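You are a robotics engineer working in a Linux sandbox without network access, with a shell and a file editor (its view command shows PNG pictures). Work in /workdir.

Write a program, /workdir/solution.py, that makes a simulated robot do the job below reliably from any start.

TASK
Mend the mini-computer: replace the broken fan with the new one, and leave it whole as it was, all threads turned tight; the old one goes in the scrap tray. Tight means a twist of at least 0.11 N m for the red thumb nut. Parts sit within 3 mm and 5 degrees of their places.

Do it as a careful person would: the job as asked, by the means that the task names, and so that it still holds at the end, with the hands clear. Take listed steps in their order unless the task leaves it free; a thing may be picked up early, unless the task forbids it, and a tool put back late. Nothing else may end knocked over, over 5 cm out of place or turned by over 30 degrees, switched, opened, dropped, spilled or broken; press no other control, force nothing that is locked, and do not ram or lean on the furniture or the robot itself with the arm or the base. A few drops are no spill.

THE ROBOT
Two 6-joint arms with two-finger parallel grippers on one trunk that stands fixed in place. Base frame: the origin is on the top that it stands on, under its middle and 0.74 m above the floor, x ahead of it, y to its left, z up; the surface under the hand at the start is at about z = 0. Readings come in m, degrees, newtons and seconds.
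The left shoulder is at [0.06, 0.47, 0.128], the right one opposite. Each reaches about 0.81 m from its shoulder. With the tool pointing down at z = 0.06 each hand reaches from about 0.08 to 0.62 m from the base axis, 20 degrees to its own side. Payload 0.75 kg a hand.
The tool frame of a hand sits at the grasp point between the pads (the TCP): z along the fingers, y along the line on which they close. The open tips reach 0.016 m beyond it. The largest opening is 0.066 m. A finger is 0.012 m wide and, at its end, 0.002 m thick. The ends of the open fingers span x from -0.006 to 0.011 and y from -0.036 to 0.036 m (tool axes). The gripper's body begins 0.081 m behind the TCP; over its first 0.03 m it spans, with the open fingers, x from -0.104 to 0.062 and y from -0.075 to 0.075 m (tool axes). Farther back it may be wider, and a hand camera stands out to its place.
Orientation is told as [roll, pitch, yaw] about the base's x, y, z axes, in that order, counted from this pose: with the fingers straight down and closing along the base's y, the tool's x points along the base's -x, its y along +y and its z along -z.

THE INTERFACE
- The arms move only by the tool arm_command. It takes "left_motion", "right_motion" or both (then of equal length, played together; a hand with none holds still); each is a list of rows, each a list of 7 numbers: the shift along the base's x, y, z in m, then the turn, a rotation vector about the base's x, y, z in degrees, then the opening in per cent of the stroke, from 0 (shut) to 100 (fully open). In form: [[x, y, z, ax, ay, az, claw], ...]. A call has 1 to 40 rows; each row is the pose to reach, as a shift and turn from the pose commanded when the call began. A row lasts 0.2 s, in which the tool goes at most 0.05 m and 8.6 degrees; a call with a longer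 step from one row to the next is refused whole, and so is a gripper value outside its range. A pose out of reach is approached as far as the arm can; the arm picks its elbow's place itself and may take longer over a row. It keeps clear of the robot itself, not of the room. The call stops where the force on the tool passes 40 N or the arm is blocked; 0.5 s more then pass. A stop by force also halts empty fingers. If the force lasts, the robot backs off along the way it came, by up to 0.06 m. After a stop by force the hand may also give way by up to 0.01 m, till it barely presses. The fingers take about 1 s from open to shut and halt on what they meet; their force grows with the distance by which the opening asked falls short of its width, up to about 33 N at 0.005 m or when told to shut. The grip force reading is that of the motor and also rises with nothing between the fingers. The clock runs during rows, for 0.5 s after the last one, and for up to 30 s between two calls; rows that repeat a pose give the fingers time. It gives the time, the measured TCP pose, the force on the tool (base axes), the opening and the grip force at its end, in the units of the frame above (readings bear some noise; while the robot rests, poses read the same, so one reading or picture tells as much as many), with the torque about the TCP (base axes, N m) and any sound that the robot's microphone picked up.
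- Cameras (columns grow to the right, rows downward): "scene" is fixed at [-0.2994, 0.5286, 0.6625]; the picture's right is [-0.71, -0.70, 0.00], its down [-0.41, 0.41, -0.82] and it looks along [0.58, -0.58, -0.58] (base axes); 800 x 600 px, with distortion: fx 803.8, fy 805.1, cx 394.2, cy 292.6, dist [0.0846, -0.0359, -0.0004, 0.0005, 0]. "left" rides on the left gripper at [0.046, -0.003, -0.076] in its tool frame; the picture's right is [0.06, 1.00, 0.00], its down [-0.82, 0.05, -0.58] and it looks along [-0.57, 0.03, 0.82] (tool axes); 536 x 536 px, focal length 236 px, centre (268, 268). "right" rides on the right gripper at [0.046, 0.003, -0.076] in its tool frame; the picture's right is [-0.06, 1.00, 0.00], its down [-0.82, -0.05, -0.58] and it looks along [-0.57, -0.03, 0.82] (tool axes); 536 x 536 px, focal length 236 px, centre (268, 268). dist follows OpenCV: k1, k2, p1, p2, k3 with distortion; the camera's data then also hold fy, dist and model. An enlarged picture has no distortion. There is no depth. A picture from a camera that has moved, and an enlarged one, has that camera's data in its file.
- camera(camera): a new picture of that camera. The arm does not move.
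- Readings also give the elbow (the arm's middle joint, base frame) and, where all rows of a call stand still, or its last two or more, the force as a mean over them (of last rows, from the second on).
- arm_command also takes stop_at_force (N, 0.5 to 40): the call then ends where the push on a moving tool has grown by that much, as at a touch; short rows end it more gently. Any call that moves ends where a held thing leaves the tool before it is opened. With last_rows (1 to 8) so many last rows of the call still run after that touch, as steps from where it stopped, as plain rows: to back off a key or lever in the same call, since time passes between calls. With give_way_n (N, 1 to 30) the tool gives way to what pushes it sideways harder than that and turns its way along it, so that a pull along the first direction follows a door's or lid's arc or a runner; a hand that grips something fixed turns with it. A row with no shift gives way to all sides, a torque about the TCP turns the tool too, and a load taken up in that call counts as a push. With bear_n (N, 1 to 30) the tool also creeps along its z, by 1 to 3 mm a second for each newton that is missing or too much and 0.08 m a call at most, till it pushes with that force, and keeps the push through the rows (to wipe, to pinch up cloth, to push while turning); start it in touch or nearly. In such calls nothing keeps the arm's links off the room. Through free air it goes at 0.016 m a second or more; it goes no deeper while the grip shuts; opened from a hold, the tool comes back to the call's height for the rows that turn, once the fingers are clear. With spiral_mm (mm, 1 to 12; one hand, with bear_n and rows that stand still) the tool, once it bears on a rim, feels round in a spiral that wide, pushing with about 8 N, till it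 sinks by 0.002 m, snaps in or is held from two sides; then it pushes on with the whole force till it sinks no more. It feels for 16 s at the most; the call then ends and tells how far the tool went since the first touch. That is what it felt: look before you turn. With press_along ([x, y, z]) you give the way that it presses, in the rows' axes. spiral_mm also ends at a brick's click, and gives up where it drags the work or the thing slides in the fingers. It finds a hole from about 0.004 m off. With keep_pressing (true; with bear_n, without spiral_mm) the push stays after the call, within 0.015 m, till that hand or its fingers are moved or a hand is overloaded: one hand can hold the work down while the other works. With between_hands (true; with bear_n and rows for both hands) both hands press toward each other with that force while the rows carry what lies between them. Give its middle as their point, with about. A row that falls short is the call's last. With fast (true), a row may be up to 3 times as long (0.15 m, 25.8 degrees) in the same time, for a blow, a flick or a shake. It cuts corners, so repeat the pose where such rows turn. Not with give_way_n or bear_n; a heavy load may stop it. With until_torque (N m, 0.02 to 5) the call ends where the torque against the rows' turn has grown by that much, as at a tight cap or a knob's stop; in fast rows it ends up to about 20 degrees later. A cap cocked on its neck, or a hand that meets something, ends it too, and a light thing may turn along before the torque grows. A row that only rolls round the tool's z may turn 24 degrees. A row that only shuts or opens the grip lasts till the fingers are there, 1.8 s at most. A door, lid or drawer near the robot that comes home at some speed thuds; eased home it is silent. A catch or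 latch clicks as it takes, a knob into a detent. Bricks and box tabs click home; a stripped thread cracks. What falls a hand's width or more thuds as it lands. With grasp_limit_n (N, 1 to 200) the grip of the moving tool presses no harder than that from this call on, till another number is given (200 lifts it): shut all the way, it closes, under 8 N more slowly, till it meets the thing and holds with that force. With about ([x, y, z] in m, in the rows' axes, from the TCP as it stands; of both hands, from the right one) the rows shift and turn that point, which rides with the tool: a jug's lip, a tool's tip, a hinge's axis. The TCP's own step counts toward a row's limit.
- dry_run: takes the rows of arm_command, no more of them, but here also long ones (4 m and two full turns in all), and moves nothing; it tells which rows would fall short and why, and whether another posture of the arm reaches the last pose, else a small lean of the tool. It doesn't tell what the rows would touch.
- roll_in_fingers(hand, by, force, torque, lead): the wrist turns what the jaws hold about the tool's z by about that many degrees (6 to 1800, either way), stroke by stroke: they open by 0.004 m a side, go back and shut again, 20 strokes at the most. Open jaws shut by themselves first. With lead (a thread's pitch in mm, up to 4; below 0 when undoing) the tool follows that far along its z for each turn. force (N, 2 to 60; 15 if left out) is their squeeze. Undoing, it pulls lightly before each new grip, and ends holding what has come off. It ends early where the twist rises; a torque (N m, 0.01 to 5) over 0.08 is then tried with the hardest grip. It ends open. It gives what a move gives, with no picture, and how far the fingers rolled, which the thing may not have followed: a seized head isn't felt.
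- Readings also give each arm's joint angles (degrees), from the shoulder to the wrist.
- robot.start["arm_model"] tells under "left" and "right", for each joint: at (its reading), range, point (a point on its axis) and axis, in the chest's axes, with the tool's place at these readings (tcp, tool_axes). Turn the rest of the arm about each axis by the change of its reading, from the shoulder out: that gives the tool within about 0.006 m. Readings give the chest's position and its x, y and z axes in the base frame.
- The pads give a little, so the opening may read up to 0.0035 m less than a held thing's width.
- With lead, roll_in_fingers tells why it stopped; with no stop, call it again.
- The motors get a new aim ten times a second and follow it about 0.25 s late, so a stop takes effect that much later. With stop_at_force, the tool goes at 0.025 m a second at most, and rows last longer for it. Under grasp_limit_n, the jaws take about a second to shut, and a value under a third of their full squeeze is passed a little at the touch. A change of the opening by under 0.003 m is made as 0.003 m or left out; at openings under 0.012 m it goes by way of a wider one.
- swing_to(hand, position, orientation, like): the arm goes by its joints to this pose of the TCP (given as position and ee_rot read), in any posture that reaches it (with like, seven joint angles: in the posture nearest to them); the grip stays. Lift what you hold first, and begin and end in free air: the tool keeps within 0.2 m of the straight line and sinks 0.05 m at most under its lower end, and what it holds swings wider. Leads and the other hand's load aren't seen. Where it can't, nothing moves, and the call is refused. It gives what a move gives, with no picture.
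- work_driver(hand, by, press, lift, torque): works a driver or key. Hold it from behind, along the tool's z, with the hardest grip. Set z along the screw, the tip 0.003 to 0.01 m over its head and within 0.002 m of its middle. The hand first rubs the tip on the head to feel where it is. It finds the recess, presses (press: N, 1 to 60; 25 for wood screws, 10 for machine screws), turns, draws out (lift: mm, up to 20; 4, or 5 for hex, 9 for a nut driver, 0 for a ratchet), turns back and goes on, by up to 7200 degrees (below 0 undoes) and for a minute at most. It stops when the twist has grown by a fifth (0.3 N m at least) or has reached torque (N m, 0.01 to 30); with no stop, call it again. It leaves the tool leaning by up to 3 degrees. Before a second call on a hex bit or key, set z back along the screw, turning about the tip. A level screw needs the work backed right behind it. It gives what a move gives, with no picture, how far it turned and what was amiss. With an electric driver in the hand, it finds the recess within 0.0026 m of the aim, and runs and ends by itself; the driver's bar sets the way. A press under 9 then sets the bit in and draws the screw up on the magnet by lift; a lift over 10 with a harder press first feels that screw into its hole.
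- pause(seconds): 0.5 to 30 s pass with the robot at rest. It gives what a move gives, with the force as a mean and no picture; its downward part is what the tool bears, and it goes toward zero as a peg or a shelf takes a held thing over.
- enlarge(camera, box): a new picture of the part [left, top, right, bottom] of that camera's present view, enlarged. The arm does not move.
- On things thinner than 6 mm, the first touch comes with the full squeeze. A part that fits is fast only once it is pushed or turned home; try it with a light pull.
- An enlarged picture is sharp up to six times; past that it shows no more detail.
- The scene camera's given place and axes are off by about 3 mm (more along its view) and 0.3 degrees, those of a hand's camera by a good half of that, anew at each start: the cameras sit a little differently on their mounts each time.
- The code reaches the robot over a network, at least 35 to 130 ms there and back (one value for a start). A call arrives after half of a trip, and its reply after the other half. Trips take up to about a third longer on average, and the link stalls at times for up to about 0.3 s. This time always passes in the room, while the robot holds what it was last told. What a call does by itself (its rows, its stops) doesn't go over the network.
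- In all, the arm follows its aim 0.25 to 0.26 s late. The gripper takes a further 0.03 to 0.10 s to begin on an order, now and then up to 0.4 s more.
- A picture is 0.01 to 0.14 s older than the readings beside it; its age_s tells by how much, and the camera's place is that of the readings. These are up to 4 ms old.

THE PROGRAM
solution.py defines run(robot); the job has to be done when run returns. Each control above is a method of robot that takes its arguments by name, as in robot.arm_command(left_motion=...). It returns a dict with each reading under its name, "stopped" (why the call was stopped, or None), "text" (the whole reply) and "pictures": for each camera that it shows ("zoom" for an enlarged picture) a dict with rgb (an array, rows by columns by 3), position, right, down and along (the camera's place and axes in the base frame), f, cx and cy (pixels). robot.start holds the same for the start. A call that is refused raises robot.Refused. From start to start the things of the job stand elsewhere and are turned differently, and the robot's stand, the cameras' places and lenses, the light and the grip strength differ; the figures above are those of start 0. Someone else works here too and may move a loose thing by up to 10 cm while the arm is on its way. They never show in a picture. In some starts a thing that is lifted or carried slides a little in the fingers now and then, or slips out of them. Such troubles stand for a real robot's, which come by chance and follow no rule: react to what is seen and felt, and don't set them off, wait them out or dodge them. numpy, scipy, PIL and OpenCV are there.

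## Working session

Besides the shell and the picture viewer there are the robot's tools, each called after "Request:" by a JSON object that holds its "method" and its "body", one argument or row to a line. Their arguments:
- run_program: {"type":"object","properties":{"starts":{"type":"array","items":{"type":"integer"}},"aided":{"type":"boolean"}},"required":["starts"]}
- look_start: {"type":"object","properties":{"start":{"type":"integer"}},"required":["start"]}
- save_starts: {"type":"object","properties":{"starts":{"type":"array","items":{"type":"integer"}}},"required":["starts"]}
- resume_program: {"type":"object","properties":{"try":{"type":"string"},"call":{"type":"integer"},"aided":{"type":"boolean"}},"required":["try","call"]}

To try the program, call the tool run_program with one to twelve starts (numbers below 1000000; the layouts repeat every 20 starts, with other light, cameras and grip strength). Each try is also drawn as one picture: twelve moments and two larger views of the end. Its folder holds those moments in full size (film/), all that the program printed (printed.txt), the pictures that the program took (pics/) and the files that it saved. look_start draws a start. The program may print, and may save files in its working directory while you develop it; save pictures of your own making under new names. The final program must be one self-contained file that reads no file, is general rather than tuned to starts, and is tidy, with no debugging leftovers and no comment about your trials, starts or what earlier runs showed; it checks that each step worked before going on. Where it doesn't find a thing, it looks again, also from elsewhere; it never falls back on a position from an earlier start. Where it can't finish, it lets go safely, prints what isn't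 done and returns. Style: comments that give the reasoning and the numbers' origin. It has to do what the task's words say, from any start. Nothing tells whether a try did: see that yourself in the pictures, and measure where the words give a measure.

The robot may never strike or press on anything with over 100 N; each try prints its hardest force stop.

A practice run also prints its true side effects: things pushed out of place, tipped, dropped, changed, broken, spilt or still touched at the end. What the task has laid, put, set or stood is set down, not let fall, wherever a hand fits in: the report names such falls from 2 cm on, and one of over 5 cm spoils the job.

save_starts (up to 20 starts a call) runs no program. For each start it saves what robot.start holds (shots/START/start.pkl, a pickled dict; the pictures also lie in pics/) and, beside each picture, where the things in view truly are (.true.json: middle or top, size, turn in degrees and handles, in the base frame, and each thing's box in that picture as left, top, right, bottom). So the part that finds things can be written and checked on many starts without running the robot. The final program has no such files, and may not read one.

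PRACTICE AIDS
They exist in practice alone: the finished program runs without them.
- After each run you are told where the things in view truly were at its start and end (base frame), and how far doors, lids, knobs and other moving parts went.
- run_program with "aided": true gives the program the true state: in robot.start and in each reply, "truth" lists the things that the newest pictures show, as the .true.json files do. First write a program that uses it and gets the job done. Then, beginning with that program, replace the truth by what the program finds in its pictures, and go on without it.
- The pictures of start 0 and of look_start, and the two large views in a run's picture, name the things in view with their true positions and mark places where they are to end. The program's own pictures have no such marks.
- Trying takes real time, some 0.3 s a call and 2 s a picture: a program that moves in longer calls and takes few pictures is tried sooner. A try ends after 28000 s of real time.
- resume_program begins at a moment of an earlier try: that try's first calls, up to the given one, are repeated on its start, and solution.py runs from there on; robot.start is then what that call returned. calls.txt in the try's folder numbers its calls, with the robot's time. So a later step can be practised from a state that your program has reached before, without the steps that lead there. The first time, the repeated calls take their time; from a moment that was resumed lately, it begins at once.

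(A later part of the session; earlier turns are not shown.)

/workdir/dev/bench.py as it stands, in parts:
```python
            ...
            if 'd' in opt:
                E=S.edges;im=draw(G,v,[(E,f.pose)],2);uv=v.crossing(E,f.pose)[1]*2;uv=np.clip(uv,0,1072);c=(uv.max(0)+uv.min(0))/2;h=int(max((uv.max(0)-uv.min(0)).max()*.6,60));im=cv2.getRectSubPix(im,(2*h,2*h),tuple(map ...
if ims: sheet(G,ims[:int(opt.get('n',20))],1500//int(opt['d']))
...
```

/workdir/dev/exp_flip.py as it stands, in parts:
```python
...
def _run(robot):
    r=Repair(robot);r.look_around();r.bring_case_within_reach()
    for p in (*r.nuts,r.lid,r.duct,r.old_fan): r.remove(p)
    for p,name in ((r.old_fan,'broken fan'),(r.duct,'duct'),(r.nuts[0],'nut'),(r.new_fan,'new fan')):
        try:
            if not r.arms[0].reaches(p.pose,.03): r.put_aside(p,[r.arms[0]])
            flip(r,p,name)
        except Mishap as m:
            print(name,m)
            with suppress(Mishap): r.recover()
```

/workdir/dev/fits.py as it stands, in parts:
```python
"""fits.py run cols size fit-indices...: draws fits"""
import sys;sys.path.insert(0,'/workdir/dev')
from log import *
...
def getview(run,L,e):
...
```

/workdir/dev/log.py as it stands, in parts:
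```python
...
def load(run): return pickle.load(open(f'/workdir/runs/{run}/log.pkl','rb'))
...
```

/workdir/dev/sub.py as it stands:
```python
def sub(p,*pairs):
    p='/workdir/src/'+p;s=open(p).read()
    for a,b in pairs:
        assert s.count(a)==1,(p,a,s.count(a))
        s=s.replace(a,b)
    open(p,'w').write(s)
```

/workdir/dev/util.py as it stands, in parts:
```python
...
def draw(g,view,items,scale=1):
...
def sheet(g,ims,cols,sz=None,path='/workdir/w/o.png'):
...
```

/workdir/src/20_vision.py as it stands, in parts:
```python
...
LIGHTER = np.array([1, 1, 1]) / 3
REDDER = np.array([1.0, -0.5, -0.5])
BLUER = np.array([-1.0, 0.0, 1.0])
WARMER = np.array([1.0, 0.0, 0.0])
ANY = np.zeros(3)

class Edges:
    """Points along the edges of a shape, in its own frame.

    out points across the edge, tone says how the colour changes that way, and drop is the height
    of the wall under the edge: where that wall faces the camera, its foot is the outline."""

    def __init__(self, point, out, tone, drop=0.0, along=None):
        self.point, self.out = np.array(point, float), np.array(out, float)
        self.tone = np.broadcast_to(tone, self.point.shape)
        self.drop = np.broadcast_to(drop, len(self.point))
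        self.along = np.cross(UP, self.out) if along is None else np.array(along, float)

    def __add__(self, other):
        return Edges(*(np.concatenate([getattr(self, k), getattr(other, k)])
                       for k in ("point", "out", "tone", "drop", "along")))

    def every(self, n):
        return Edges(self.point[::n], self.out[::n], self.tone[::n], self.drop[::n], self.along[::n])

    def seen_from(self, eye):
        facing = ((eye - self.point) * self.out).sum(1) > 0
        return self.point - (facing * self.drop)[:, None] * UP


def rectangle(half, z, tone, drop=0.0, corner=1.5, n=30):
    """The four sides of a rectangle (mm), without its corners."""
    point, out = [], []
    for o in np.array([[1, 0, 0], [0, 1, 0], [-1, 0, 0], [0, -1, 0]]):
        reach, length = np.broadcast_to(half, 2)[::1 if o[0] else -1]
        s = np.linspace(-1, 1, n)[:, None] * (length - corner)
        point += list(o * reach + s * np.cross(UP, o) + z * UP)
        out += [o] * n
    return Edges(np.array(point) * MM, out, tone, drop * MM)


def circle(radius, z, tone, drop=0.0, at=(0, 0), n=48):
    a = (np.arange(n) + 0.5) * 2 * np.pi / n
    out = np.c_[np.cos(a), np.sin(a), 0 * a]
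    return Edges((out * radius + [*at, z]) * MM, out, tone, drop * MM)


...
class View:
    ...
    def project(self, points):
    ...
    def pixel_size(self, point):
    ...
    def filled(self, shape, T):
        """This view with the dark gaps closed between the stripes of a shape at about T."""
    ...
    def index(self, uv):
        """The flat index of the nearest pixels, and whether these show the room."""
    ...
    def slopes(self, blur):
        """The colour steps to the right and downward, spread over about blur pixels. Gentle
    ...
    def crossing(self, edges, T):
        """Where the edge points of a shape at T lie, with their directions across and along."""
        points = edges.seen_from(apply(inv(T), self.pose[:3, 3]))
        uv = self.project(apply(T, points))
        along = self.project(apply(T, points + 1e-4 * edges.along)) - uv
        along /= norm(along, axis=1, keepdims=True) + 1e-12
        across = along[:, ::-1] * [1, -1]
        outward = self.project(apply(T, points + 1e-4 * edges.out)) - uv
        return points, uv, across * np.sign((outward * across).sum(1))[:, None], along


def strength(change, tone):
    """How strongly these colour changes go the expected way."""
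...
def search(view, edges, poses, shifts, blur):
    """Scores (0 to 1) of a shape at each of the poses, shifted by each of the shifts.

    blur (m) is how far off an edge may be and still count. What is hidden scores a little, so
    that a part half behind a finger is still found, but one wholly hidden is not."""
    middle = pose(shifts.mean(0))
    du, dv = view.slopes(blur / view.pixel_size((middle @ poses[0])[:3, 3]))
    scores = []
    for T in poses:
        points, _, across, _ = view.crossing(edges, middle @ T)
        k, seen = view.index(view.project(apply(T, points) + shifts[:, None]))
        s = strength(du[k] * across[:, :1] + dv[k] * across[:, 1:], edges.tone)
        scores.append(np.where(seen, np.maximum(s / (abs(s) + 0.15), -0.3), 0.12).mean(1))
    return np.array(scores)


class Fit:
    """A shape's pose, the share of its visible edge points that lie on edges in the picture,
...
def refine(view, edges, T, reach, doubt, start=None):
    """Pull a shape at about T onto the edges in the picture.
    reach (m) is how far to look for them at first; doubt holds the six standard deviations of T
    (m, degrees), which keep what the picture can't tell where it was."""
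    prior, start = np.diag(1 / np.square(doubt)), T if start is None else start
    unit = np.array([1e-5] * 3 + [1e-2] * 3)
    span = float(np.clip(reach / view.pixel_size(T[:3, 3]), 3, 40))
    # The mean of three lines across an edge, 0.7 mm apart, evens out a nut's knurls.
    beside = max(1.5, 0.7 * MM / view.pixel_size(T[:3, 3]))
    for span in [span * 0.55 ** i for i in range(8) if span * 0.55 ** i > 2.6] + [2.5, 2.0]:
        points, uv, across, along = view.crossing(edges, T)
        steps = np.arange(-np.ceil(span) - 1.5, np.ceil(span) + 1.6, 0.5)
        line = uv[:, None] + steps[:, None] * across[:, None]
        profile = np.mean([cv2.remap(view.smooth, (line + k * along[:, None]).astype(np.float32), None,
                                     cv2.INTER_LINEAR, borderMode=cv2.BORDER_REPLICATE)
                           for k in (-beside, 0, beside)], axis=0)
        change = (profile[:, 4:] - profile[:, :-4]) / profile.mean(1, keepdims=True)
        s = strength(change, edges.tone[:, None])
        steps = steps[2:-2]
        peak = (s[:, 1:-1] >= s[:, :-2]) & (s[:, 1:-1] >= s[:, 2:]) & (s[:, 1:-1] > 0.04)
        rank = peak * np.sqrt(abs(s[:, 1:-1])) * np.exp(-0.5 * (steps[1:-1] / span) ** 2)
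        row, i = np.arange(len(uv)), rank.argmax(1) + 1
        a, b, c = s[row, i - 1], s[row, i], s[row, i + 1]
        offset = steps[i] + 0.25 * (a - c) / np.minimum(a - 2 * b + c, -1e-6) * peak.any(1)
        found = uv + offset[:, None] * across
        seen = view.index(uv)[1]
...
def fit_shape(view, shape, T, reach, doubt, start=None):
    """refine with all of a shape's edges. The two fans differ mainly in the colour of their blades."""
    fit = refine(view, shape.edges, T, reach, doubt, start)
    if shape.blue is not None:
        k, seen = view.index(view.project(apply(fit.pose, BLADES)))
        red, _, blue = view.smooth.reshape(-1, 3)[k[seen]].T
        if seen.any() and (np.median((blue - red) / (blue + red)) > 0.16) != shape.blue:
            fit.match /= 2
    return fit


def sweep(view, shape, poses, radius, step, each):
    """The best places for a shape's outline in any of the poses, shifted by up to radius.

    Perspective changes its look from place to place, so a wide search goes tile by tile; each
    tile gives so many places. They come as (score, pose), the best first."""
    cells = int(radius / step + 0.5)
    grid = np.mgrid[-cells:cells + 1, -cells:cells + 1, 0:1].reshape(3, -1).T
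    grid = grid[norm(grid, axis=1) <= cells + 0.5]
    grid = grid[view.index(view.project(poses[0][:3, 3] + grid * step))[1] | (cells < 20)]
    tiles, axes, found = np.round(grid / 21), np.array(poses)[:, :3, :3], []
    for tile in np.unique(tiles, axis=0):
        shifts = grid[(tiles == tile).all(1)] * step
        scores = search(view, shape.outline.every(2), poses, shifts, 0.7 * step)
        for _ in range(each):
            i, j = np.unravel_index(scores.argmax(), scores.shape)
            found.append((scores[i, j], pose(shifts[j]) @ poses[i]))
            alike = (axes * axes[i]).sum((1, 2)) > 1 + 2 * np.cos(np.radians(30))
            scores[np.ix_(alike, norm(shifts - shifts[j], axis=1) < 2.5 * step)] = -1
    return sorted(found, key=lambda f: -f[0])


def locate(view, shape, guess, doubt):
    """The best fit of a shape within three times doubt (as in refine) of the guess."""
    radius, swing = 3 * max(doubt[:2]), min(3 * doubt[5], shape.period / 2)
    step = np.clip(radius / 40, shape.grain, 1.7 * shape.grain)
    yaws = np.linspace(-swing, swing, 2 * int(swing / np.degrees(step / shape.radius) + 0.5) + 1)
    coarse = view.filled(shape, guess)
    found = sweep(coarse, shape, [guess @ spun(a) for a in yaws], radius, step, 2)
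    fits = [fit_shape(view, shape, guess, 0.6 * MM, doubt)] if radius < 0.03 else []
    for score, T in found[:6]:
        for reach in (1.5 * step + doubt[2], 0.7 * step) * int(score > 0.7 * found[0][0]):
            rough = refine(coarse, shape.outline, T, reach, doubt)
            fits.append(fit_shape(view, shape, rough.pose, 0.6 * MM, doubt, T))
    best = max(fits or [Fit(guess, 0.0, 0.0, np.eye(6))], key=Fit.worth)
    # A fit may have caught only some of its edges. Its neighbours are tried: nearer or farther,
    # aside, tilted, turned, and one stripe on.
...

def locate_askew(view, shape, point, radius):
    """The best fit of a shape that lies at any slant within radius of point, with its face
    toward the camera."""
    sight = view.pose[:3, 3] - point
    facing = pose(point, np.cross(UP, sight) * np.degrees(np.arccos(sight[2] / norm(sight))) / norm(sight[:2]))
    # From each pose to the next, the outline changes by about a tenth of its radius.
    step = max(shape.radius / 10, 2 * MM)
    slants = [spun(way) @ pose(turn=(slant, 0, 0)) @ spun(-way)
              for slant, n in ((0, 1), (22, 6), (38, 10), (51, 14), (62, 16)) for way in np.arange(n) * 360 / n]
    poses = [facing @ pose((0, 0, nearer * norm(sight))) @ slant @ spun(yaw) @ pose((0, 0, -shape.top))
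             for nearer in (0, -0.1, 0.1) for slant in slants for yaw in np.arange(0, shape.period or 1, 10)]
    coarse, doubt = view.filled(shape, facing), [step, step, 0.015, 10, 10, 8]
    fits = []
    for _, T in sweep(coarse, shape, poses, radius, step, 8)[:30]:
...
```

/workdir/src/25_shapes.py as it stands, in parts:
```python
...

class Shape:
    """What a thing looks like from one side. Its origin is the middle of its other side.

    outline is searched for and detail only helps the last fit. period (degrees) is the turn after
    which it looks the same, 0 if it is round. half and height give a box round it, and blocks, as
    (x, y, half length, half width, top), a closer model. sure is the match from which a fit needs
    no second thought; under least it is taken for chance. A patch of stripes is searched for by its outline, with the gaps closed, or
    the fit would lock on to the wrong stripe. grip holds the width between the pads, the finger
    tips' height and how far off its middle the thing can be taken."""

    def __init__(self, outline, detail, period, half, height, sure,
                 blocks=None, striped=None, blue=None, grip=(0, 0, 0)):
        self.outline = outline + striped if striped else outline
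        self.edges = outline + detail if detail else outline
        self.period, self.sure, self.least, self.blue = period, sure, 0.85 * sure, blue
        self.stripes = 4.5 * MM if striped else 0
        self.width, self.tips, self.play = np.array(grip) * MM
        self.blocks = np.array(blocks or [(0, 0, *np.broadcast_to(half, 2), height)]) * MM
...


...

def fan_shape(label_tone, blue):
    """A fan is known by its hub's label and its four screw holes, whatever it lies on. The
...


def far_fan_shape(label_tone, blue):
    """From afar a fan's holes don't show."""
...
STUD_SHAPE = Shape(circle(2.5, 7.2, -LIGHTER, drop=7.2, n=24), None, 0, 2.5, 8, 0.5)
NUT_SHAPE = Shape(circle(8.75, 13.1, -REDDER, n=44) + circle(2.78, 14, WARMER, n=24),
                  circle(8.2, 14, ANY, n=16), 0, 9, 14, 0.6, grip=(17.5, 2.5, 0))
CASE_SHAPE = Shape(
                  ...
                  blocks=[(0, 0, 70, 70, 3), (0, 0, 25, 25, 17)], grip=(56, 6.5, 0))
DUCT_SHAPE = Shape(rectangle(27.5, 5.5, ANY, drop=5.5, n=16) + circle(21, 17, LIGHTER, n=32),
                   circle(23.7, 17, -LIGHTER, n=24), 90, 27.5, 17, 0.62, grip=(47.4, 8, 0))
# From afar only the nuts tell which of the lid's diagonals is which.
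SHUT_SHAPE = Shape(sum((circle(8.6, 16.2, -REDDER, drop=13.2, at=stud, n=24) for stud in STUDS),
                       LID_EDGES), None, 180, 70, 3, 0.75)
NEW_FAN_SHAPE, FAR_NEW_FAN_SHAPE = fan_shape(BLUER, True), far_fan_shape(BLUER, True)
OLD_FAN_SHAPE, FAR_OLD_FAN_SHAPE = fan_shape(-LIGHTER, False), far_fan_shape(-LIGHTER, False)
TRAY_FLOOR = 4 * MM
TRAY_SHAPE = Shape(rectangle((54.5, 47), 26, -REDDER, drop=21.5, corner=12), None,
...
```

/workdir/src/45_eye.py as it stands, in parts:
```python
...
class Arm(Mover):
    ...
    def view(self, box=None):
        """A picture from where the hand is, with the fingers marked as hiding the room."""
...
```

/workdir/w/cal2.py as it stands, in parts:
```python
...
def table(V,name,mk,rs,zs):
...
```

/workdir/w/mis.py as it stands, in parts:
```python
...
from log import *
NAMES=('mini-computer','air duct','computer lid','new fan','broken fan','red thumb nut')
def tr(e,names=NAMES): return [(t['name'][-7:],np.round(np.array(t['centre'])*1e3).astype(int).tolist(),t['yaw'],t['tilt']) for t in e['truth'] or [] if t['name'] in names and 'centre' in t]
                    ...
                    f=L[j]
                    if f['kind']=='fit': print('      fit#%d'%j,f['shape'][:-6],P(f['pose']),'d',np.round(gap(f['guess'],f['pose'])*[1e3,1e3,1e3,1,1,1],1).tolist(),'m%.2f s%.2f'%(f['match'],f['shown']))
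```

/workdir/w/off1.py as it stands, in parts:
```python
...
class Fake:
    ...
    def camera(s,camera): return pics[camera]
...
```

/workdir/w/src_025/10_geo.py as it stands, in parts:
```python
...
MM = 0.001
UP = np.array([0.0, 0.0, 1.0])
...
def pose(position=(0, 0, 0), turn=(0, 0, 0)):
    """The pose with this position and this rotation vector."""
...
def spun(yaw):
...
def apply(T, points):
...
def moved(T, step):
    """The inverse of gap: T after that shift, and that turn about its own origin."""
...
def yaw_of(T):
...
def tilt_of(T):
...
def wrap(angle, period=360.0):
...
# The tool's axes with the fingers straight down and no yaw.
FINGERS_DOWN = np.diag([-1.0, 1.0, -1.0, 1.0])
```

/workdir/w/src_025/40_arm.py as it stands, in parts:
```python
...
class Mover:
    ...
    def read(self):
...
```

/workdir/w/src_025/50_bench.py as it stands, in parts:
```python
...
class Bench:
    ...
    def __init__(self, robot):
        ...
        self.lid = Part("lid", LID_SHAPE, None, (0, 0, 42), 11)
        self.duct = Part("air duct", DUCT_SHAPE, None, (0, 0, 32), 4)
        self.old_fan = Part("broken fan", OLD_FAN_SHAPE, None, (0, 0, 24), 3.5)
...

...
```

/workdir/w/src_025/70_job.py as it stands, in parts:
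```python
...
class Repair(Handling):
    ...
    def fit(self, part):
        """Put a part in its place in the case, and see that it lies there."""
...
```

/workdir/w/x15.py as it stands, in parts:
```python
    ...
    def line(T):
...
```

```bash
cd /workdir && python3 - <<'E'
import sys;sys.path.insert(0,'dev')
from sub import sub
s=open('src/20_vision.py').read()
a=s.index('class Edges:');b=s.index('def rectangle(')
s=s[:a]+'''class Edges:
    """Points along the edges of a shape, in its own frame.

    out points across the edge, tone says how the colour changes that way, and drop is the height
    of the wall under the edge: where that wall faces the camera, its foot is the outline."""

    def __init__(self, point, out, tone, drop=0.0, along=None):
        self.point, self.out = np.array(point, float), np.array(out, float)
        self.tone = np.broadcast_to(tone, self.point.shape)
        self.drop = np.broadcast_to(drop, len(self.point))
        self.along = np.cross(UP, self.out) if along is None else np.array(along, float)

    def __add__(self, other):
        return Edges(*(np.concatenate([getattr(self, k), getattr(other, k)])
                       for k in ("point", "out", "tone", "drop", "along")))

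    def __getitem__(self, which):
        return Edges(self.point[which], self.out[which], self.tone[which], self.drop[which], self.along[which])

    def seen_from(self, eye):
        """The points that show from there, with their directions out and along, and their tones."""
        facing = ((eye - self.point) * self.out).sum(1) > 0
        return self.point - (facing * self.drop)[:, None] * UP, self.out, self.along, self.tone


class Aspects:
    """Edges that change with the angle between a thing's axis and the line of sight.

    table holds them for equal shares of 0 to 180 degrees. Those of a round thing are given as
    seen from its x side, and are turned toward the eye."""

    def __init__(self, table, is_round=False):
        self.table, self.is_round = table, is_round

    def __getitem__(self, which):
        return Aspects([edges[which] for edges in self.table], self.is_round)

    def seen_from(self, eye):
        x, y, z = eye - 7 * MM * UP
        edges = self.table[int(np.arctan2(np.hypot(x, y), z) / np.pi * (len(self.table) - 1e-9))]
        if not self.is_round:
            return edges.seen_from(eye)
        turn = spun(np.degrees(np.arctan2(y, x)))[:3, :3].T
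        return edges.point @ turn, edges.out @ turn, edges.along @ turn, edges.tone


'''+s[b:]
a=s.index('def locate_askew(')
s=s[:a]+'''def slanted(view, shape, point, yaws):
    """Poses of a shape at all the slants at which a face of it shows well, or at any slant if it
    is round. That face's middle is seen at point, but may lie nearer or farther."""
    sight = view.pose[:3, 3] - point
    facing = pose(point, np.cross(UP, sight) * np.degrees(np.arccos(sight[2] / norm(sight))) / norm(sight[:2]))
    # From each slant to the next, the outline changes by about a tenth of its radius.
    rings = [(0, 1), (22, 6), (38, 10), (51, 14), (62, 16)] + [(80, 18)] * (not shape.period)
    slants = [spun(way) @ pose(turn=(slant, 0, 0)) @ spun(-way)
              for slant, n in rings for way in np.arange(n) * 360 / n]
    faces = [pose((0, 0, -shape.top))] + [UPSIDE_DOWN] * isinstance(shape.edges, Aspects)
    turns = [spun(yaw) @ face for yaw in yaws for face in faces]
    distances = [facing @ pose((0, 0, nearer * norm(sight))) for nearer in (0, -0.13, 0.13)]
    return [distance @ slant @ turn for distance in distances for slant in slants for turn in turns]


def locate_askew(view, shape, point, radius):
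    """The best fit of a shape that lies anyhow within radius of point. Its round core is sought
    first, since that needn't be tried at every yaw."""
    coarse, step = view.filled(shape, pose(point)), max(shape.radius / 12, 2 * MM)
    places, found, fits = [], [], []
    for _, T in sweep(coarse, shape.core, slanted(view, shape, point, [0]), radius, min(step, 2.5 * MM), 8):
        middle = apply(T, [0, 0, shape.top * (view.steepness(T) > 0)])
        # The place is taken along the line of sight to the height of point.
        sight = middle - view.pose[:3, 3]
        middle += sight * (point[2] - middle[2]) / sight[2]
        if len(places) < 6 and all(norm(middle - place) > 8 * MM for place in places):
            places.append(middle)
            poses = slanted(view, shape, middle, np.arange(0, shape.period or 1, 10))
            found += sweep(coarse, shape.outline, poses, step, step, 8)
    doubt = [step, step, 0.015, 10, 10, 8]
    for _, T in sorted(found, key=lambda f: -f[0])[:24]:
        for reach in (2 * step, step):
            rough = refine(coarse, shape.outline, T, reach, doubt)
            fits.append(fit_shape(view, shape, rough.pose, 1.5 * MM, doubt))
    fits = sorted(fits, key=Fit.worth)[-4:]
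    return max(fits + [locate(view, shape, fit.pose, [2 * MM, 2 * MM, 5 * MM, 4, 4, 3]) for fit in fits],
               key=Fit.worth)
'''
open('src/20_vision.py','w').write(s)
sub('20_vision.py',('''        """Where the edge points of a shape at T lie, with their directions across and along."""
        points = edges.seen_from(apply(inv(T), self.pose[:3, 3]))
        uv = self.project(apply(T, points))
        along = self.project(apply(T, points + 1e-4 * edges.along)) - uv
        along /= norm(along, axis=1, keepdims=True) + 1e-12
        across = along[:, ::-1] * [1, -1]
        outward = self.project(apply(T, points + 1e-4 * edges.out)) - uv
        return points, uv, across * np.sign((outward * across).sum(1))[:, None], along
''','''        """The edge points of a shape at T, their pixels, their directions across and along, and their tones."""
        points, out, along, tone = edges.seen_from(apply(inv(T), self.pose[:3, 3]))
        uv, out, along = self.project(apply(T, [points, points + 1e-4 * out, points + 1e-4 * along]))
        along = (along - uv) / (norm(along - uv, axis=1, keepdims=True) + 1e-12)
        across = along[:, ::-1] * [1, -1]
        return points, uv, across * np.sign(((out - uv) * across).sum(1))[:, None], along, tone

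    def steepness(self, T):
        """The cosine of the angle between the z axis of T and the way from it to the camera."""
        sight = self.pose[:3, 3] - T[:3, 3]
        return T[:3, 2] @ sight / norm(sight)
'''),
("points, _, across, _ = view.crossing(edges, middle @ T)","points, _, across, _, tone = view.crossing(edges, middle @ T)"),
("dv[k] * across[:, 1:], edges.tone)","dv[k] * across[:, 1:], tone)"),
("points, uv, across, along = view.crossing(edges, T)","points, uv, across, along, tone = view.crossing(edges, T)"),
("strength(change, edges.tone[:, None])","strength(change, tone[:, None])"),
("def sweep(view, shape, poses, radius, step, each):\n    \"\"\"The best places for a shape's outline in","def sweep(view, edges, poses, radius, step, each):\n    \"\"\"The best places for a shape's edges in"),
("shape.outline.every(2)","edges[::2]"),
("found = sweep(coarse, shape, [guess","found = sweep(coarse, shape.outline, [guess"),
('''    fit = refine(view, shape.edges, T, reach, doubt, start)
''','''    fit = refine(view, shape.edges, T, reach, doubt, start)
    if shape.period and abs(view.steepness(fit.pose)) < 0.3:
        # Seen on edge, a flat thing would match any straight line.
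        fit.match /= 2
'''))
sub('10_geo.py',('''FINGERS_DOWN = np.diag([-1.0, 1.0, -1.0, 1.0])
''','''FINGERS_DOWN = np.diag([-1.0, 1.0, -1.0, 1.0])
UPSIDE_DOWN = pose(turn=(180, 0, 0))
'''))
s=open('src/25_shapes.py').read()
a=s.index('class Shape:');b=s.index('        self.period, self.sure')
s=s[:a]+'''class Shape:
    """What a thing looks like. Its origin is the middle of its underside.

    outline is searched for, detail only helps the last fit, and core is what is round of it.
    period (degrees) is the turn after which it looks the same, 0 if it is round. half and height
    give a box round it, and blocks, as (x, y, half length, half width, top), a closer model. sure
    is the match from which a fit needs no second thought; under least it is taken for chance.
    A striped patch is searched for by its outline, with the gaps closed, or the fit would lock on
    to the wrong stripe. grip holds the width between the pads, the finger tips' height and how
    far off its middle the thing can be taken."""

    def __init__(self, outline, detail, period, half, height, sure,
                 core=None, blocks=None, striped=None, blue=None, grip=(0, 0, 0)):
        self.outline = outline + striped if striped else outline
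        self.edges = outline + detail if detail else outline
        self.core = core or striped or outline
'''+s[b:]
a=s.index('def fan_shape(');b=s.index('STUDS = ')
s=s[:a]+'''def screw_holes(z, tone, n):
    first, *others = (circle(1.5, z, tone, at=(x, y), n=n) for x in (-20.25, 20.25) for y in (-20.25, 20.25))
    return sum(others, first)


def struts():
    """The cross under a fan, 2.1 mm wide."""
    ways = [spun(yaw) for yaw in (0, 90, 180, 270)]
    point = [apply(way, (x, side * 1.05, 0)) for way in ways for x in (4, 7.5, 14, 20) for side in (-1, 1)]
    return Edges(np.array(point) * MM, [way[:3, 1] for way in ways for _ in range(8)], ANY)


def fan_shapes(label_tone, blue):
    """A fan as it lies level, as it looks from afar, where its holes don't show, and as it looks
    at any slant. It is known by its hub and its screw holes, whatever it lies on. The finger tips
    stay 7 mm up, since its seat in the case has a rim."""
    label, hub = circle(8.1, 11.6, label_tone, n=32), circle(10.1, 1, -LIGHTER, n=24)
    near = Shape(rectangle(25, 12, ANY, corner=5, n=8) + label + screw_holes(12, LIGHTER, 8),
                 circle(23.3, 12, ANY, n=32), 90, 25, 12, 0.64, blue=blue, grip=(50, 7, 12))
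    far = Shape(rectangle(25, 12, LIGHTER, drop=12, corner=5, n=16) + label,
                circle(23.3, 12, ANY, n=24), 90, 25, 12, 0.6, blue=blue)
    cores = [label + circle(23.3, 12, ANY, n=24), hub + circle(23.3, 0, ANY, n=24)]
    faces = [core + screw_holes(z, ANY, 4) + rectangle(25, z, ANY, corner=5, n=4)
             + rectangle(25, z, ANY, drop=2 * z - 12, corner=4, n=8) for core, z in zip(cores, (12, 0))]
    fallen = Shape(Aspects([faces[0], faces[1] + struts()]), None, 90, 25, 12, 0.72,
                   core=Aspects(cores), blue=blue, grip=(50, 5, 12))
    return near, far, fallen


def barrel(radius, low, high, angle):
    """The outline of a red cylinder as seen from its x side, at this angle (radians) to its axis,
    and a test of which points (m) it covers."""
    cos, sin = np.cos(angle), np.sin(angle)
    ring = circle(radius, 0, ANY, n=44)
    ring = ring[abs(ring.out[:, 0]) > 0.4 * sin ** 2]
    end = np.where(ring.out[:, :1] * cos < 0, 1, -1)
    ends = Edges(ring.point + np.where(end > 0, high, low) * MM * UP, ring.out + end * sin * UP,
                 -REDDER, along=ring.along)
    n = int((high - low) * sin / 1.2)
    point = np.array([(0, y, z) for y in (-radius, radius) for z in np.linspace(low + 1, high - 1, n)]).reshape(-1, 3)

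    def covers(points):
        x, y, z = points.T / MM
        bulge = np.sqrt(np.maximum(radius ** 2 - y ** 2, 0)) * abs(cos)
        return (abs(y) < radius) & (abs((z - (high + low) / 2) * sin - x * cos) < (high - low) / 2 * sin + bulge)

    return ends + Edges(point * MM, point * [0, 1, 0], -REDDER, along=point * 0 + UP), covers


def nut_edges(angle):
    """A nut's edges as seen from its x side, at this angle (degrees) to its axis. Its knurled body
    stands on a collar. At a grazing angle the body's wall mirrors the ground and isn't red."""
    if angle < 90:
        rim = circle(8.75, 13.1, -REDDER, n=44)
        face = circle(2.78, 14, WARMER, n=24) + circle(8.2, 14, ANY, n=16)
    else:
        rim = circle(8.75, 4.4, -REDDER, n=44)
        face = circle(2.78, 0, WARMER, n=24) + circle(6.3, 0, ANY, n=16)
    if abs(angle - 90) > 50:
        return rim + face
    (body, in_body), (collar, in_collar) = (barrel(*size, np.radians(angle))
                                            for size in ((8.7, 3.9, 13.7), (6.3, 0, 4)))
    outline = body[~in_collar(body.point)] + collar[~in_body(collar.point)]
    return outline + face[::2] if abs(angle - 90) > 20 else outline


'''+s[b:]
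open('src/25_shapes.py','w').write(s)
sub('25_shapes.py',("""NUT_SHAPE = Shape(circle(8.75, 13.1, -REDDER, n=44) + circle(2.78, 14, WARMER, n=24),
                  circle(8.2, 14, ANY, n=16), 0, 9, 14, 0.6, grip=(17.5, 2.5, 0))""",
"""NUT_SHAPE = Shape(nut_edges(0)[:68], nut_edges(0)[68:], 0, 9, 14, 0.6, grip=(17.5, 2.5, 0))
FALLEN_NUT_SHAPE = Shape(Aspects([nut_edges(angle) for angle in range(5, 180, 10)], True), None,
                         0, 9, 14, 0.68, grip=(17.5, 2.5, 0))"""),
("""DUCT_SHAPE = Shape(rectangle(27.5, 5.5, ANY, drop=5.5, n=16) + circle(21, 17, LIGHTER, n=32),
                   circle(23.7, 17, -LIGHTER, n=24), 90, 27.5, 17, 0.62, grip=(47.4, 8, 0))
""","""DUCT_FOOT, DUCT_BORE = rectangle(27.5, 5.5, ANY, drop=5.5, n=16), circle(20.9, 16.8, LIGHTER, n=32)
DUCT_RING, DUCT_MOUTH = circle(23.6, 16.8, -LIGHTER, n=24), circle(20.9, 4.2, LIGHTER, n=40)
DUCT_SHAPE = Shape(DUCT_FOOT + DUCT_BORE, DUCT_RING, 90, 27.5, 17, 0.62, grip=(47.4, 8, 0))
FALLEN_DUCT_SHAPE = Shape(
    Aspects([DUCT_SHAPE.edges, rectangle(27.5, 0, ANY, drop=-5.5, n=16) + DUCT_MOUTH]), None,
    90, 27.5, 17, 0.7, core=Aspects([DUCT_BORE + DUCT_RING, DUCT_MOUTH]), grip=(55, 7, 12))
"""),
("""NEW_FAN_SHAPE, FAR_NEW_FAN_SHAPE = fan_shape(BLUER, True), far_fan_shape(BLUER, True)
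OLD_FAN_SHAPE, FAR_OLD_FAN_SHAPE = fan_shape(-LIGHTER, False), far_fan_shape(-LIGHTER, False)
""","""NEW_FAN_SHAPE, FAR_NEW_FAN_SHAPE, FALLEN_NEW_FAN_SHAPE = fan_shapes(LIGHTER + BLUER / 3, True)
OLD_FAN_SHAPE, FAR_OLD_FAN_SHAPE, FALLEN_OLD_FAN_SHAPE = fan_shapes(-LIGHTER, False)
"""))
E
cat > w/ask1.py <<'E'
"""ask1.py run:i,i[:SHAPE] ... [-r=radius]: the slanted search on logged pictures, against the truth"""
import sys;sys.path.insert(0,'/workdir/dev')
from fits import *
import time
from multiprocessing import Pool
cv2.setNumThreads(1)
opt=dict(x[1:].split('=') for x in sys.argv[1:] if x[0]=='-')
NM={'NEW':'new fan','OLD':'broken fan','DUC':'air duct','NUT':'red thumb nut','LID':'computer lid'}
def job(a):
    run,i=a;L=load(run);e=L[i];v,n=getview(run,L,e);nm=e['shape'].replace('FALLEN_','');S=G.get('FALLEN_'+nm,G[nm])
    point,radius=e.get('askew',(e['pose'][:3,3]*[1,1,0]+[.01,.01,0],.06));point=np.r_[point[:2],.03] if 'hunt' in e['where'] or 'askew' not in e else point
    t=time.time();f=locate_askew(v,S,point,float(opt.get('r',radius)));t=time.time()-t
    c=apply(f.pose,[0,0,S.top/2]);tr=[]
    for k in range(e['pic'],len(L)):
        tr=[x for x in L[k].get('truth') or [] if x['name']==NM[nm[:3]] and 'centre' in x]
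        if len(tr)>(nm[:3]=='NUT') or tr and k>e['pic']+20: break
    tr=min(tr,key=lambda x:norm(np.array(x['centre'])-point)) if tr else dict(centre=[0,0,0],tilt=-1)
    print(run,i,'m%.2f s%.2f'%(f.match,f.shown),'err',np.round((c-tr['centre'])*1e3),'tilt %.0f true %d'%(tilt_of(f.pose),tr['tilt']),'view %.0f'%np.degrees(np.arccos(v.steepness(f.pose))),'%.0f s'%t,flush=True)
    p=np.array(tr['centre']) if tr['tilt']>=0 else c
    im=draw(G,v,[(S.edges,f.pose)],3);uv=v.project(p)*3;h=int(S.radius*1.5/v.pixel_size(p)*3);sz=int(opt.get('d',300))
    im=cv2.resize(cv2.getRectSubPix(im,(2*h,2*h),tuple(map(float,uv))),(sz,sz),interpolation=cv2.INTER_AREA);cv2.putText(im,f"{run[-3:]}#{i} m{f.match:.2f}",(4,14),0,.45,(0,255,255));return im
jobs=[]
for a in [x for x in sys.argv[1:] if x[0]!='-']:
    run,ii=a.split(':')
    if ii in('hunt','ASKEW'): jobs+=[(run,i) for i,e in enumerate(load(run)) if e['kind']=='fit' and 'ASKEW' in e['where'] and ii in e['where']][:int(opt.get('n',8))]
    else: jobs+=[(run,int(i)) for i in ii.split(',')]
sheet(G,Pool(2).map(job,jobs,1),1500//int(opt.get('d',300)))
E
export OMP_NUM_THREADS=1 OPENBLAS_NUM_THREADS=1; time python3 w/ask1.py 023_start13:699,707,714,721,728,735 026_start1:688,702,787,801 026_start3:768,782 025_start116:1552,1576,1610,1619,1645,1652,1693,1743
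```

```text
023_start13 707 m0.44 s1.00 err [-2.  2. -2.] tilt 58 true 45 view 49 19 s
023_start13 699 m0.91 s1.00 err [-1.  2. -1.] tilt 44 true 45 view 60 21 s
023_start13 714 m0.31 s1.00 err [-64.  10. -30.] tilt 105 true 45 view 62 19 s
023_start13 721 m0.55 s1.00 err [ 41. -11. -28.] tilt 96 true 45 view 59 19 s
023_start13 728 m0.26 s1.00 err [  5.  19. -30.] tilt 85 true 45 view 52 19 s
023_start13 735 m0.49 s1.00 err [ 29.  17. -33.] tilt 92 true 45 view 63 20 s
026_start1 688 m0.98 s1.00 err [ 1. -0. -0.] tilt 180 true 180 view 161 14 s
026_start1 702 m0.99 s1.00 err [0. 2. 2.] tilt 180 true 180 view 138 14 s
026_start1 787 m0.94 s1.00 err [-3. -5.  1.] tilt 179 true 180 view 163 12 s
026_start1 801 m0.99 s1.00 err [-5. -1.  1.] tilt 179 true 180 view 140 14 s
026_start3 768 m1.00 s1.00 err [-0.  1.  2.] tilt 180 true 180 view 160 13 s
026_start3 782 m1.00 s1.00 err [0. 6. 0.] tilt 180 true 180 view 137 14 s
025_start116 1552 m0.67 s1.00 err [10.  7. -7.] tilt 121 true 90 view 87 13 s
025_start116 1610 m0.59 s1.00 err [28. 19. -7.] tilt 76 true 90 view 98 8 s
025_start116 1619 m0.58 s0.48 err [9. 7. 0.] tilt 163 true 90 view 76 6 s
025_start116 1576 m0.76 s1.00 err [1. 3. 4.] tilt 88 true 90 view 104 29 s
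025_start116 1645 m0.67 s0.87 err [ 1. -1.  1.] tilt 90 true 90 view 47 6 s
025_start116 1652 m0.63 s1.00 err [1. 1. 1.] tilt 118 true 90 view 102 6 s
025_start116 1743 m0.80 s1.00 err [-3. 11. -4.] tilt 81 true 90 view 76 7 s
025_start116 1693 m0.66 s1.00 err [ 1.  4. 11.] tilt 94 true 90 view 88 31 s
real	2m43.381s
user	5m2.318s
sys	0m2.480s
```

View /workdir/w/o.png

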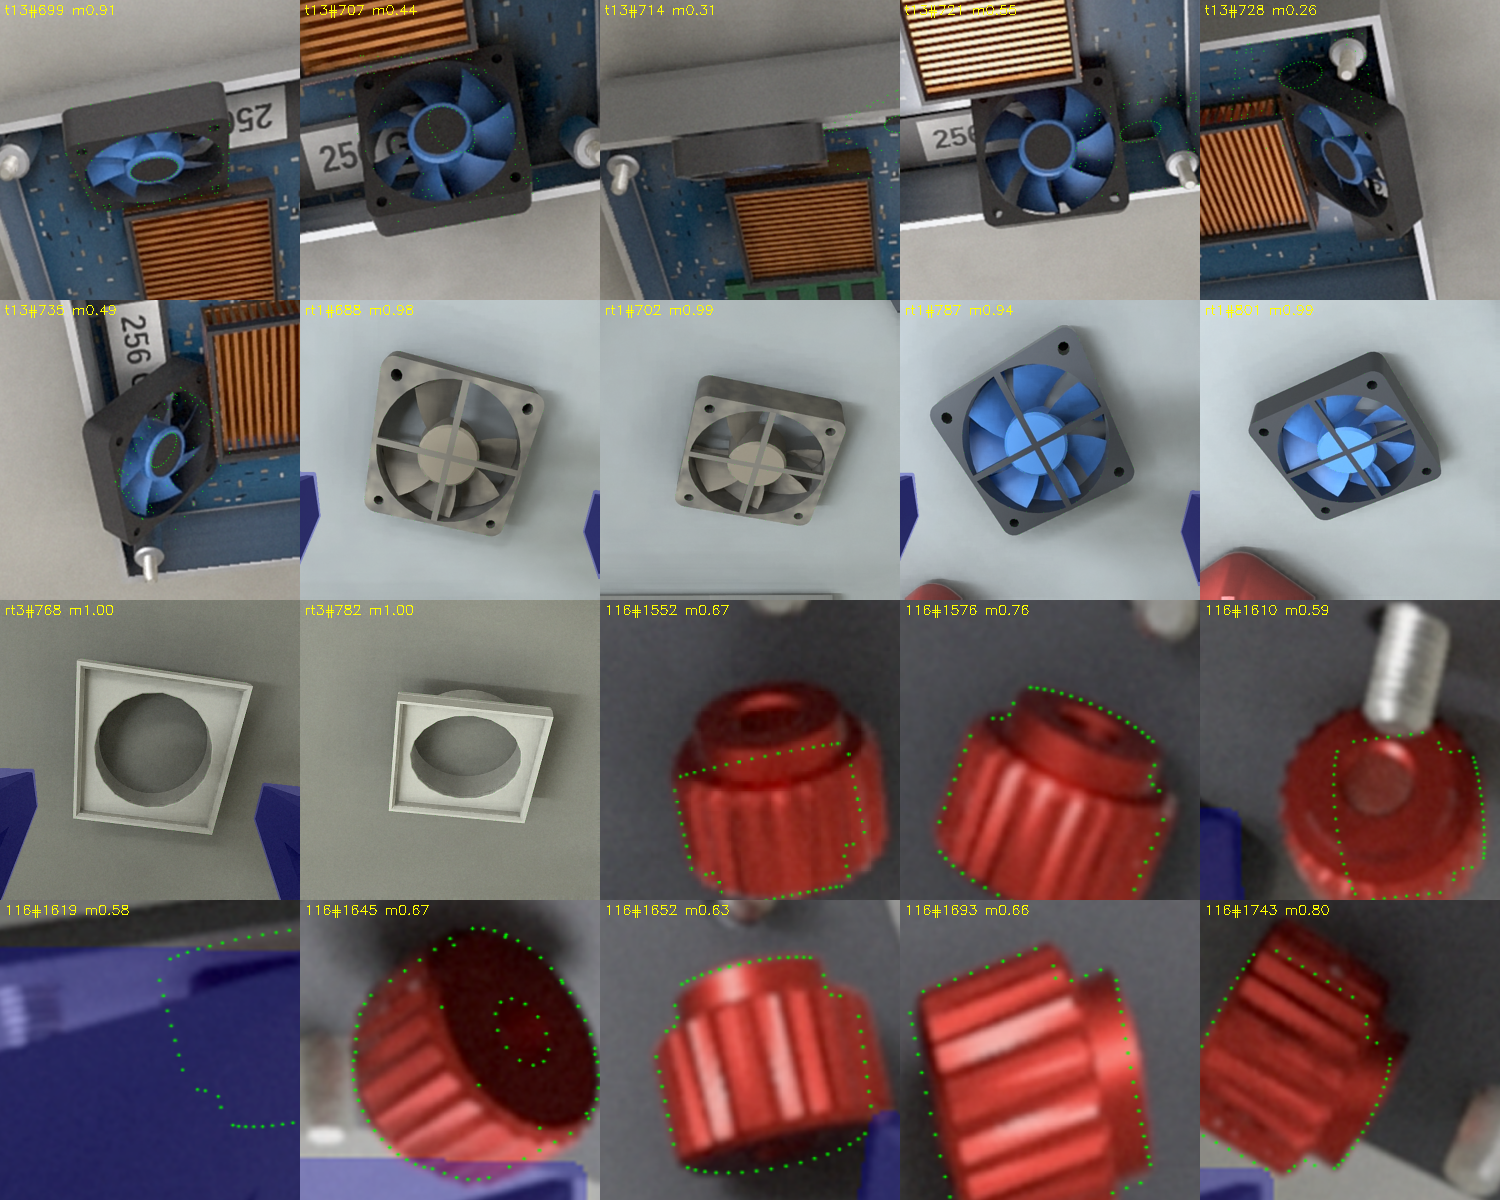

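```bash
cd /workdir && cat > w/ask2.py <<'E'
import sys;sys.path.insert(0,'/workdir/dev')
from fits import *
import time
run='023_start13';L=load(run)
TR={699:(277.3,-58.3,28.1),707:(274.8,-56,29.3),721:(278,-58.8,28.7),728:(277.8,-60.2,29.1),735:(281.2,-58.3,25.6)}
def mk(alpha):
    def search(view, edges, poses, shifts, blur):
        middle = pose(shifts.mean(0))
        du, dv = view.slopes(blur / view.pixel_size((middle @ poses[0])[:3, 3]))
        scores = []
        for T in poses:
            points, _, across, along, tone = view.crossing(edges, middle @ T)
            k, seen = view.index(view.project(apply(T, points) + shifts[:, None]))
            a,b=du[k],dv[k]
            s = strength(a * across[:, :1] + b * across[:, 1:], tone)-alpha*abs(strength(a * along[:, :1] + b * along[:, 1:], tone))
            scores.append(np.where(seen, np.maximum(s / (abs(s) + 0.15), -0.3), 0.12).mean(1))
        return np.array(scores)
    return search
S=FALLEN_NEW_FAN_SHAPE
C={'cur':S.core,'blue':Aspects([circle(8,11.6,BLUER,n=32)+circle(23.3,12,ANY,n=24),S.core.table[1]]),'bl':Aspects([circle(8,11.6,BLUER+LIGHTER,n=32),S.core.table[1]])}
for i,p in TR.items():
    e=L[i];v,n=getview(run,L,e);T0=pose(np.array(p)*MM)@spun(16)@pose(turn=(-44,0,0));uv=v.project(apply(T0,[0,0,.0116]));point=np.r_[e['askew'][0][:2],.03]
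    for alpha in (0,1):
        G['search']=mk(alpha);out=[]
        for k,c in C.items():
            t=time.time();F=sweep(v,c,slanted(v,S,point,[0]),.1,.0025,8)
            d=[norm(v.project(apply(T,[0,0,S.top*(v.steepness(T)>0)]))-uv)*v.pixel_size(T0[:3,3])*1e3 for s,T in F];r=[j for j,x in enumerate(d) if x<4]
            out.append('%s: rank %s %.2f/%.2f'%(k,r[:1],F[r[0]][0] if r else 0,max(s for (s,T),x in zip(F,d) if x>8)))
        print(i,alpha,out,'%.0f s'%(time.time()-t),flush=True)
E
export OMP_NUM_THREADS=1 OPENBLAS_NUM_THREADS=1; time python3 w/ask2.py
```

```text
699 0 ['cur: rank [0] 0.71/0.64', 'blue: rank [0] 0.74/0.63', 'bl: rank [0] 0.87/0.77'] 9 s
699 1 ['cur: rank [0] 0.48/0.44', 'blue: rank [0] 0.58/0.44', 'bl: rank [0] 0.76/0.66'] 11 s
707 0 ['cur: rank [0] 0.75/0.71', 'blue: rank [0] 0.76/0.71', 'bl: rank [0] 0.90/0.80'] 10 s
707 1 ['cur: rank [0] 0.61/0.57', 'blue: rank [3] 0.57/0.57', 'bl: rank [0] 0.88/0.63'] 9 s
721 0 ['cur: rank [0] 0.73/0.71', 'blue: rank [0] 0.77/0.71', 'bl: rank [0] 0.88/0.84'] 10 s
721 1 ['cur: rank [0] 0.56/0.54', 'blue: rank [0] 0.65/0.54', 'bl: rank [0] 0.87/0.68'] 9 s
728 0 ['cur: rank [16] 0.69/0.77', 'blue: rank [0] 0.75/0.71', 'bl: rank [3] 0.83/0.84'] 9 s
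728 1 ['cur: rank [6] 0.48/0.56', 'blue: rank [0] 0.69/0.50', 'bl: rank [3] 0.66/0.76'] 9 s
735 0 ['cur: rank [0] 0.75/0.72', 'blue: rank [0] 0.76/0.72', 'bl: rank [0] 0.87/0.82'] 9 s
735 1 ['cur: rank [0] 0.56/0.52', 'blue: rank [0] 0.68/0.52', 'bl: rank [0] 0.83/0.71'] 9 s
real	5m52.993s
user	5m52.655s
sys	0m0.228s
```

```bash
cd /workdir && python3 - <<'E'
s=open('w/ask2.py').read()
s=s[:s.index('S=FALLEN')]+'''
S=FALLEN_NEW_FAN_SHAPE
for i,p in TR.items():
    e=L[i];v,n=getview(run,L,e);T0=pose(np.array(p)*MM)@spun(16)@pose(turn=(-44,0,0));rng=np.random.default_rng(0);d=[.002,.002,.003,3,3,3]
    b=max((fit_shape(v,S,moved(T0,rng.normal(size=6)*d),.0015,d) for k in range(20)),key=lambda f:f.match);T0=b.pose;print(i,'true match %.2f'%b.match)
    m=apply(T0,[0,0,.012]);sight=m-v.pose[:3,3];m+=sight*(.03-m[2])/sight[2]
    for alpha in (0,1):
        G['search']=mk(alpha);step=S.radius/12
        F=sweep(v,S.outline,slanted(v,S,m,np.arange(0,90,10)),step,step,8);out=[]
        for s,T in F:
            a=np.degrees(np.arccos(T[:3,2]@T0[:3,2]));y=wrap(yaw_of(inv(T0)@T),90);ms=[]
            for reach in (2*step,step):
                doubt=[step,step,.015,10,10,8];ms.append(fit_shape(v,S,refine(v,S.outline,T,reach,doubt).pose,.0015,doubt).match)
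            out.append('%.2f a%.0f y%.0f d%.0f m%.2f'%(s,a,y,1e3*(norm(T[:3,3]-v.pose[:3,3])-norm(T0[:3,3]-v.pose[:3,3])),max(ms)))
        print('  ',alpha,' | '.join(out[:6]),flush=True)
'''
open('w/ask3.py','w').write(s)
E
export OMP_NUM_THREADS=1 OPENBLAS_NUM_THREADS=1; time python3 w/ask3.py
```

```text
699 true match 0.91
   0 0.62 a124 y31 d34 m0.23 | 0.62 a13 y20 d35 m0.42 | 0.62 a124 y1 d34 m0.40 | 0.61 a124 y-29 d34 m0.35 | 0.61 a13 y-10 d35 m0.39 | 0.58 a13 y-20 d35 m0.39
   1 0.41 a13 y10 d35 m0.41 | 0.38 a124 y41 d6 m0.25 | 0.36 a124 y1 d6 m0.24 | 0.34 a7 y38 d7 m0.57 | 0.33 a15 y-12 d37 m0.47 | 0.33 a13 y-20 d35 m0.39
707 true match 0.91
   0 0.70 a19 y-10 d6 m0.38 | 0.69 a88 y-13 d33 m0.36 | 0.69 a75 y19 d35 m0.39 | 0.68 a24 y24 d31 m0.35 | 0.68 a12 y39 d35 m0.38 | 0.68 a34 y17 d6 m0.33
   1 0.49 a19 y0 d6 m0.42 | 0.46 a99 y-26 d4 m0.48 | 0.45 a19 y7 d10 m0.57 | 0.42 a10 y-19 d35 m0.33 | 0.41 a75 y19 d35 m0.39 | 0.41 a34 y35 d35 m0.35
721 true match 0.80
   0 0.71 a31 y15 d39 m0.41 | 0.71 a23 y-34 d39 m0.38 | 0.71 a14 y5 d8 m0.75 | 0.70 a58 y8 d36 m0.36 | 0.70 a71 y-18 d3 m0.38 | 0.70 a58 y-11 d34 m0.37
   1 0.47 a14 y-5 d8 m0.74 | 0.46 a23 y16 d8 m0.47 | 0.44 a14 y-45 d8 m0.45 | 0.44 a31 y24 d39 m0.42 | 0.41 a45 y-9 d5 m0.34 | 0.41 a15 y23 d8 m0.47
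728 true match 0.78
   0 0.65 a177 y23 d4 m0.31 | 0.62 a177 y33 d4 m0.32 | 0.61 a177 y-7 d4 m0.21 | 0.60 a136 y43 d37 m0.18 | 0.60 a54 y-41 d37 m0.18 | 0.60 a126 y33 d42 m0.27
   1 0.41 a177 y23 d4 m0.31 | 0.41 a3 y-0 d10 m0.79 | 0.39 a3 y-10 d8 m0.40 | 0.38 a20 y29 d46 m0.39 | 0.36 a54 y-11 d4 m0.22 | 0.34 a113 y-14 d48 m0.22
735 true match 0.98
   0 0.69 a118 y21 d42 m0.40 | 0.66 a8 y30 d44 m0.31 | 0.65 a118 y-9 d44 m0.42 | 0.64 a118 y-39 d42 m0.43 | 0.64 a8 y-30 d44 m0.28 | 0.63 a8 y-0 d44 m0.23
   1 0.39 a8 y10 d10 m0.77 | 0.38 a118 y11 d44 m0.30 | 0.37 a15 y-21 d10 m0.41 | 0.34 a171 y33 d2 m0.15 | 0.34 a172 y-14 d35 m0.17 | 0.34 a22 y2 d49 m0.37
real	0m18.843s
user	0m18.653s
sys	0m0.172s
```

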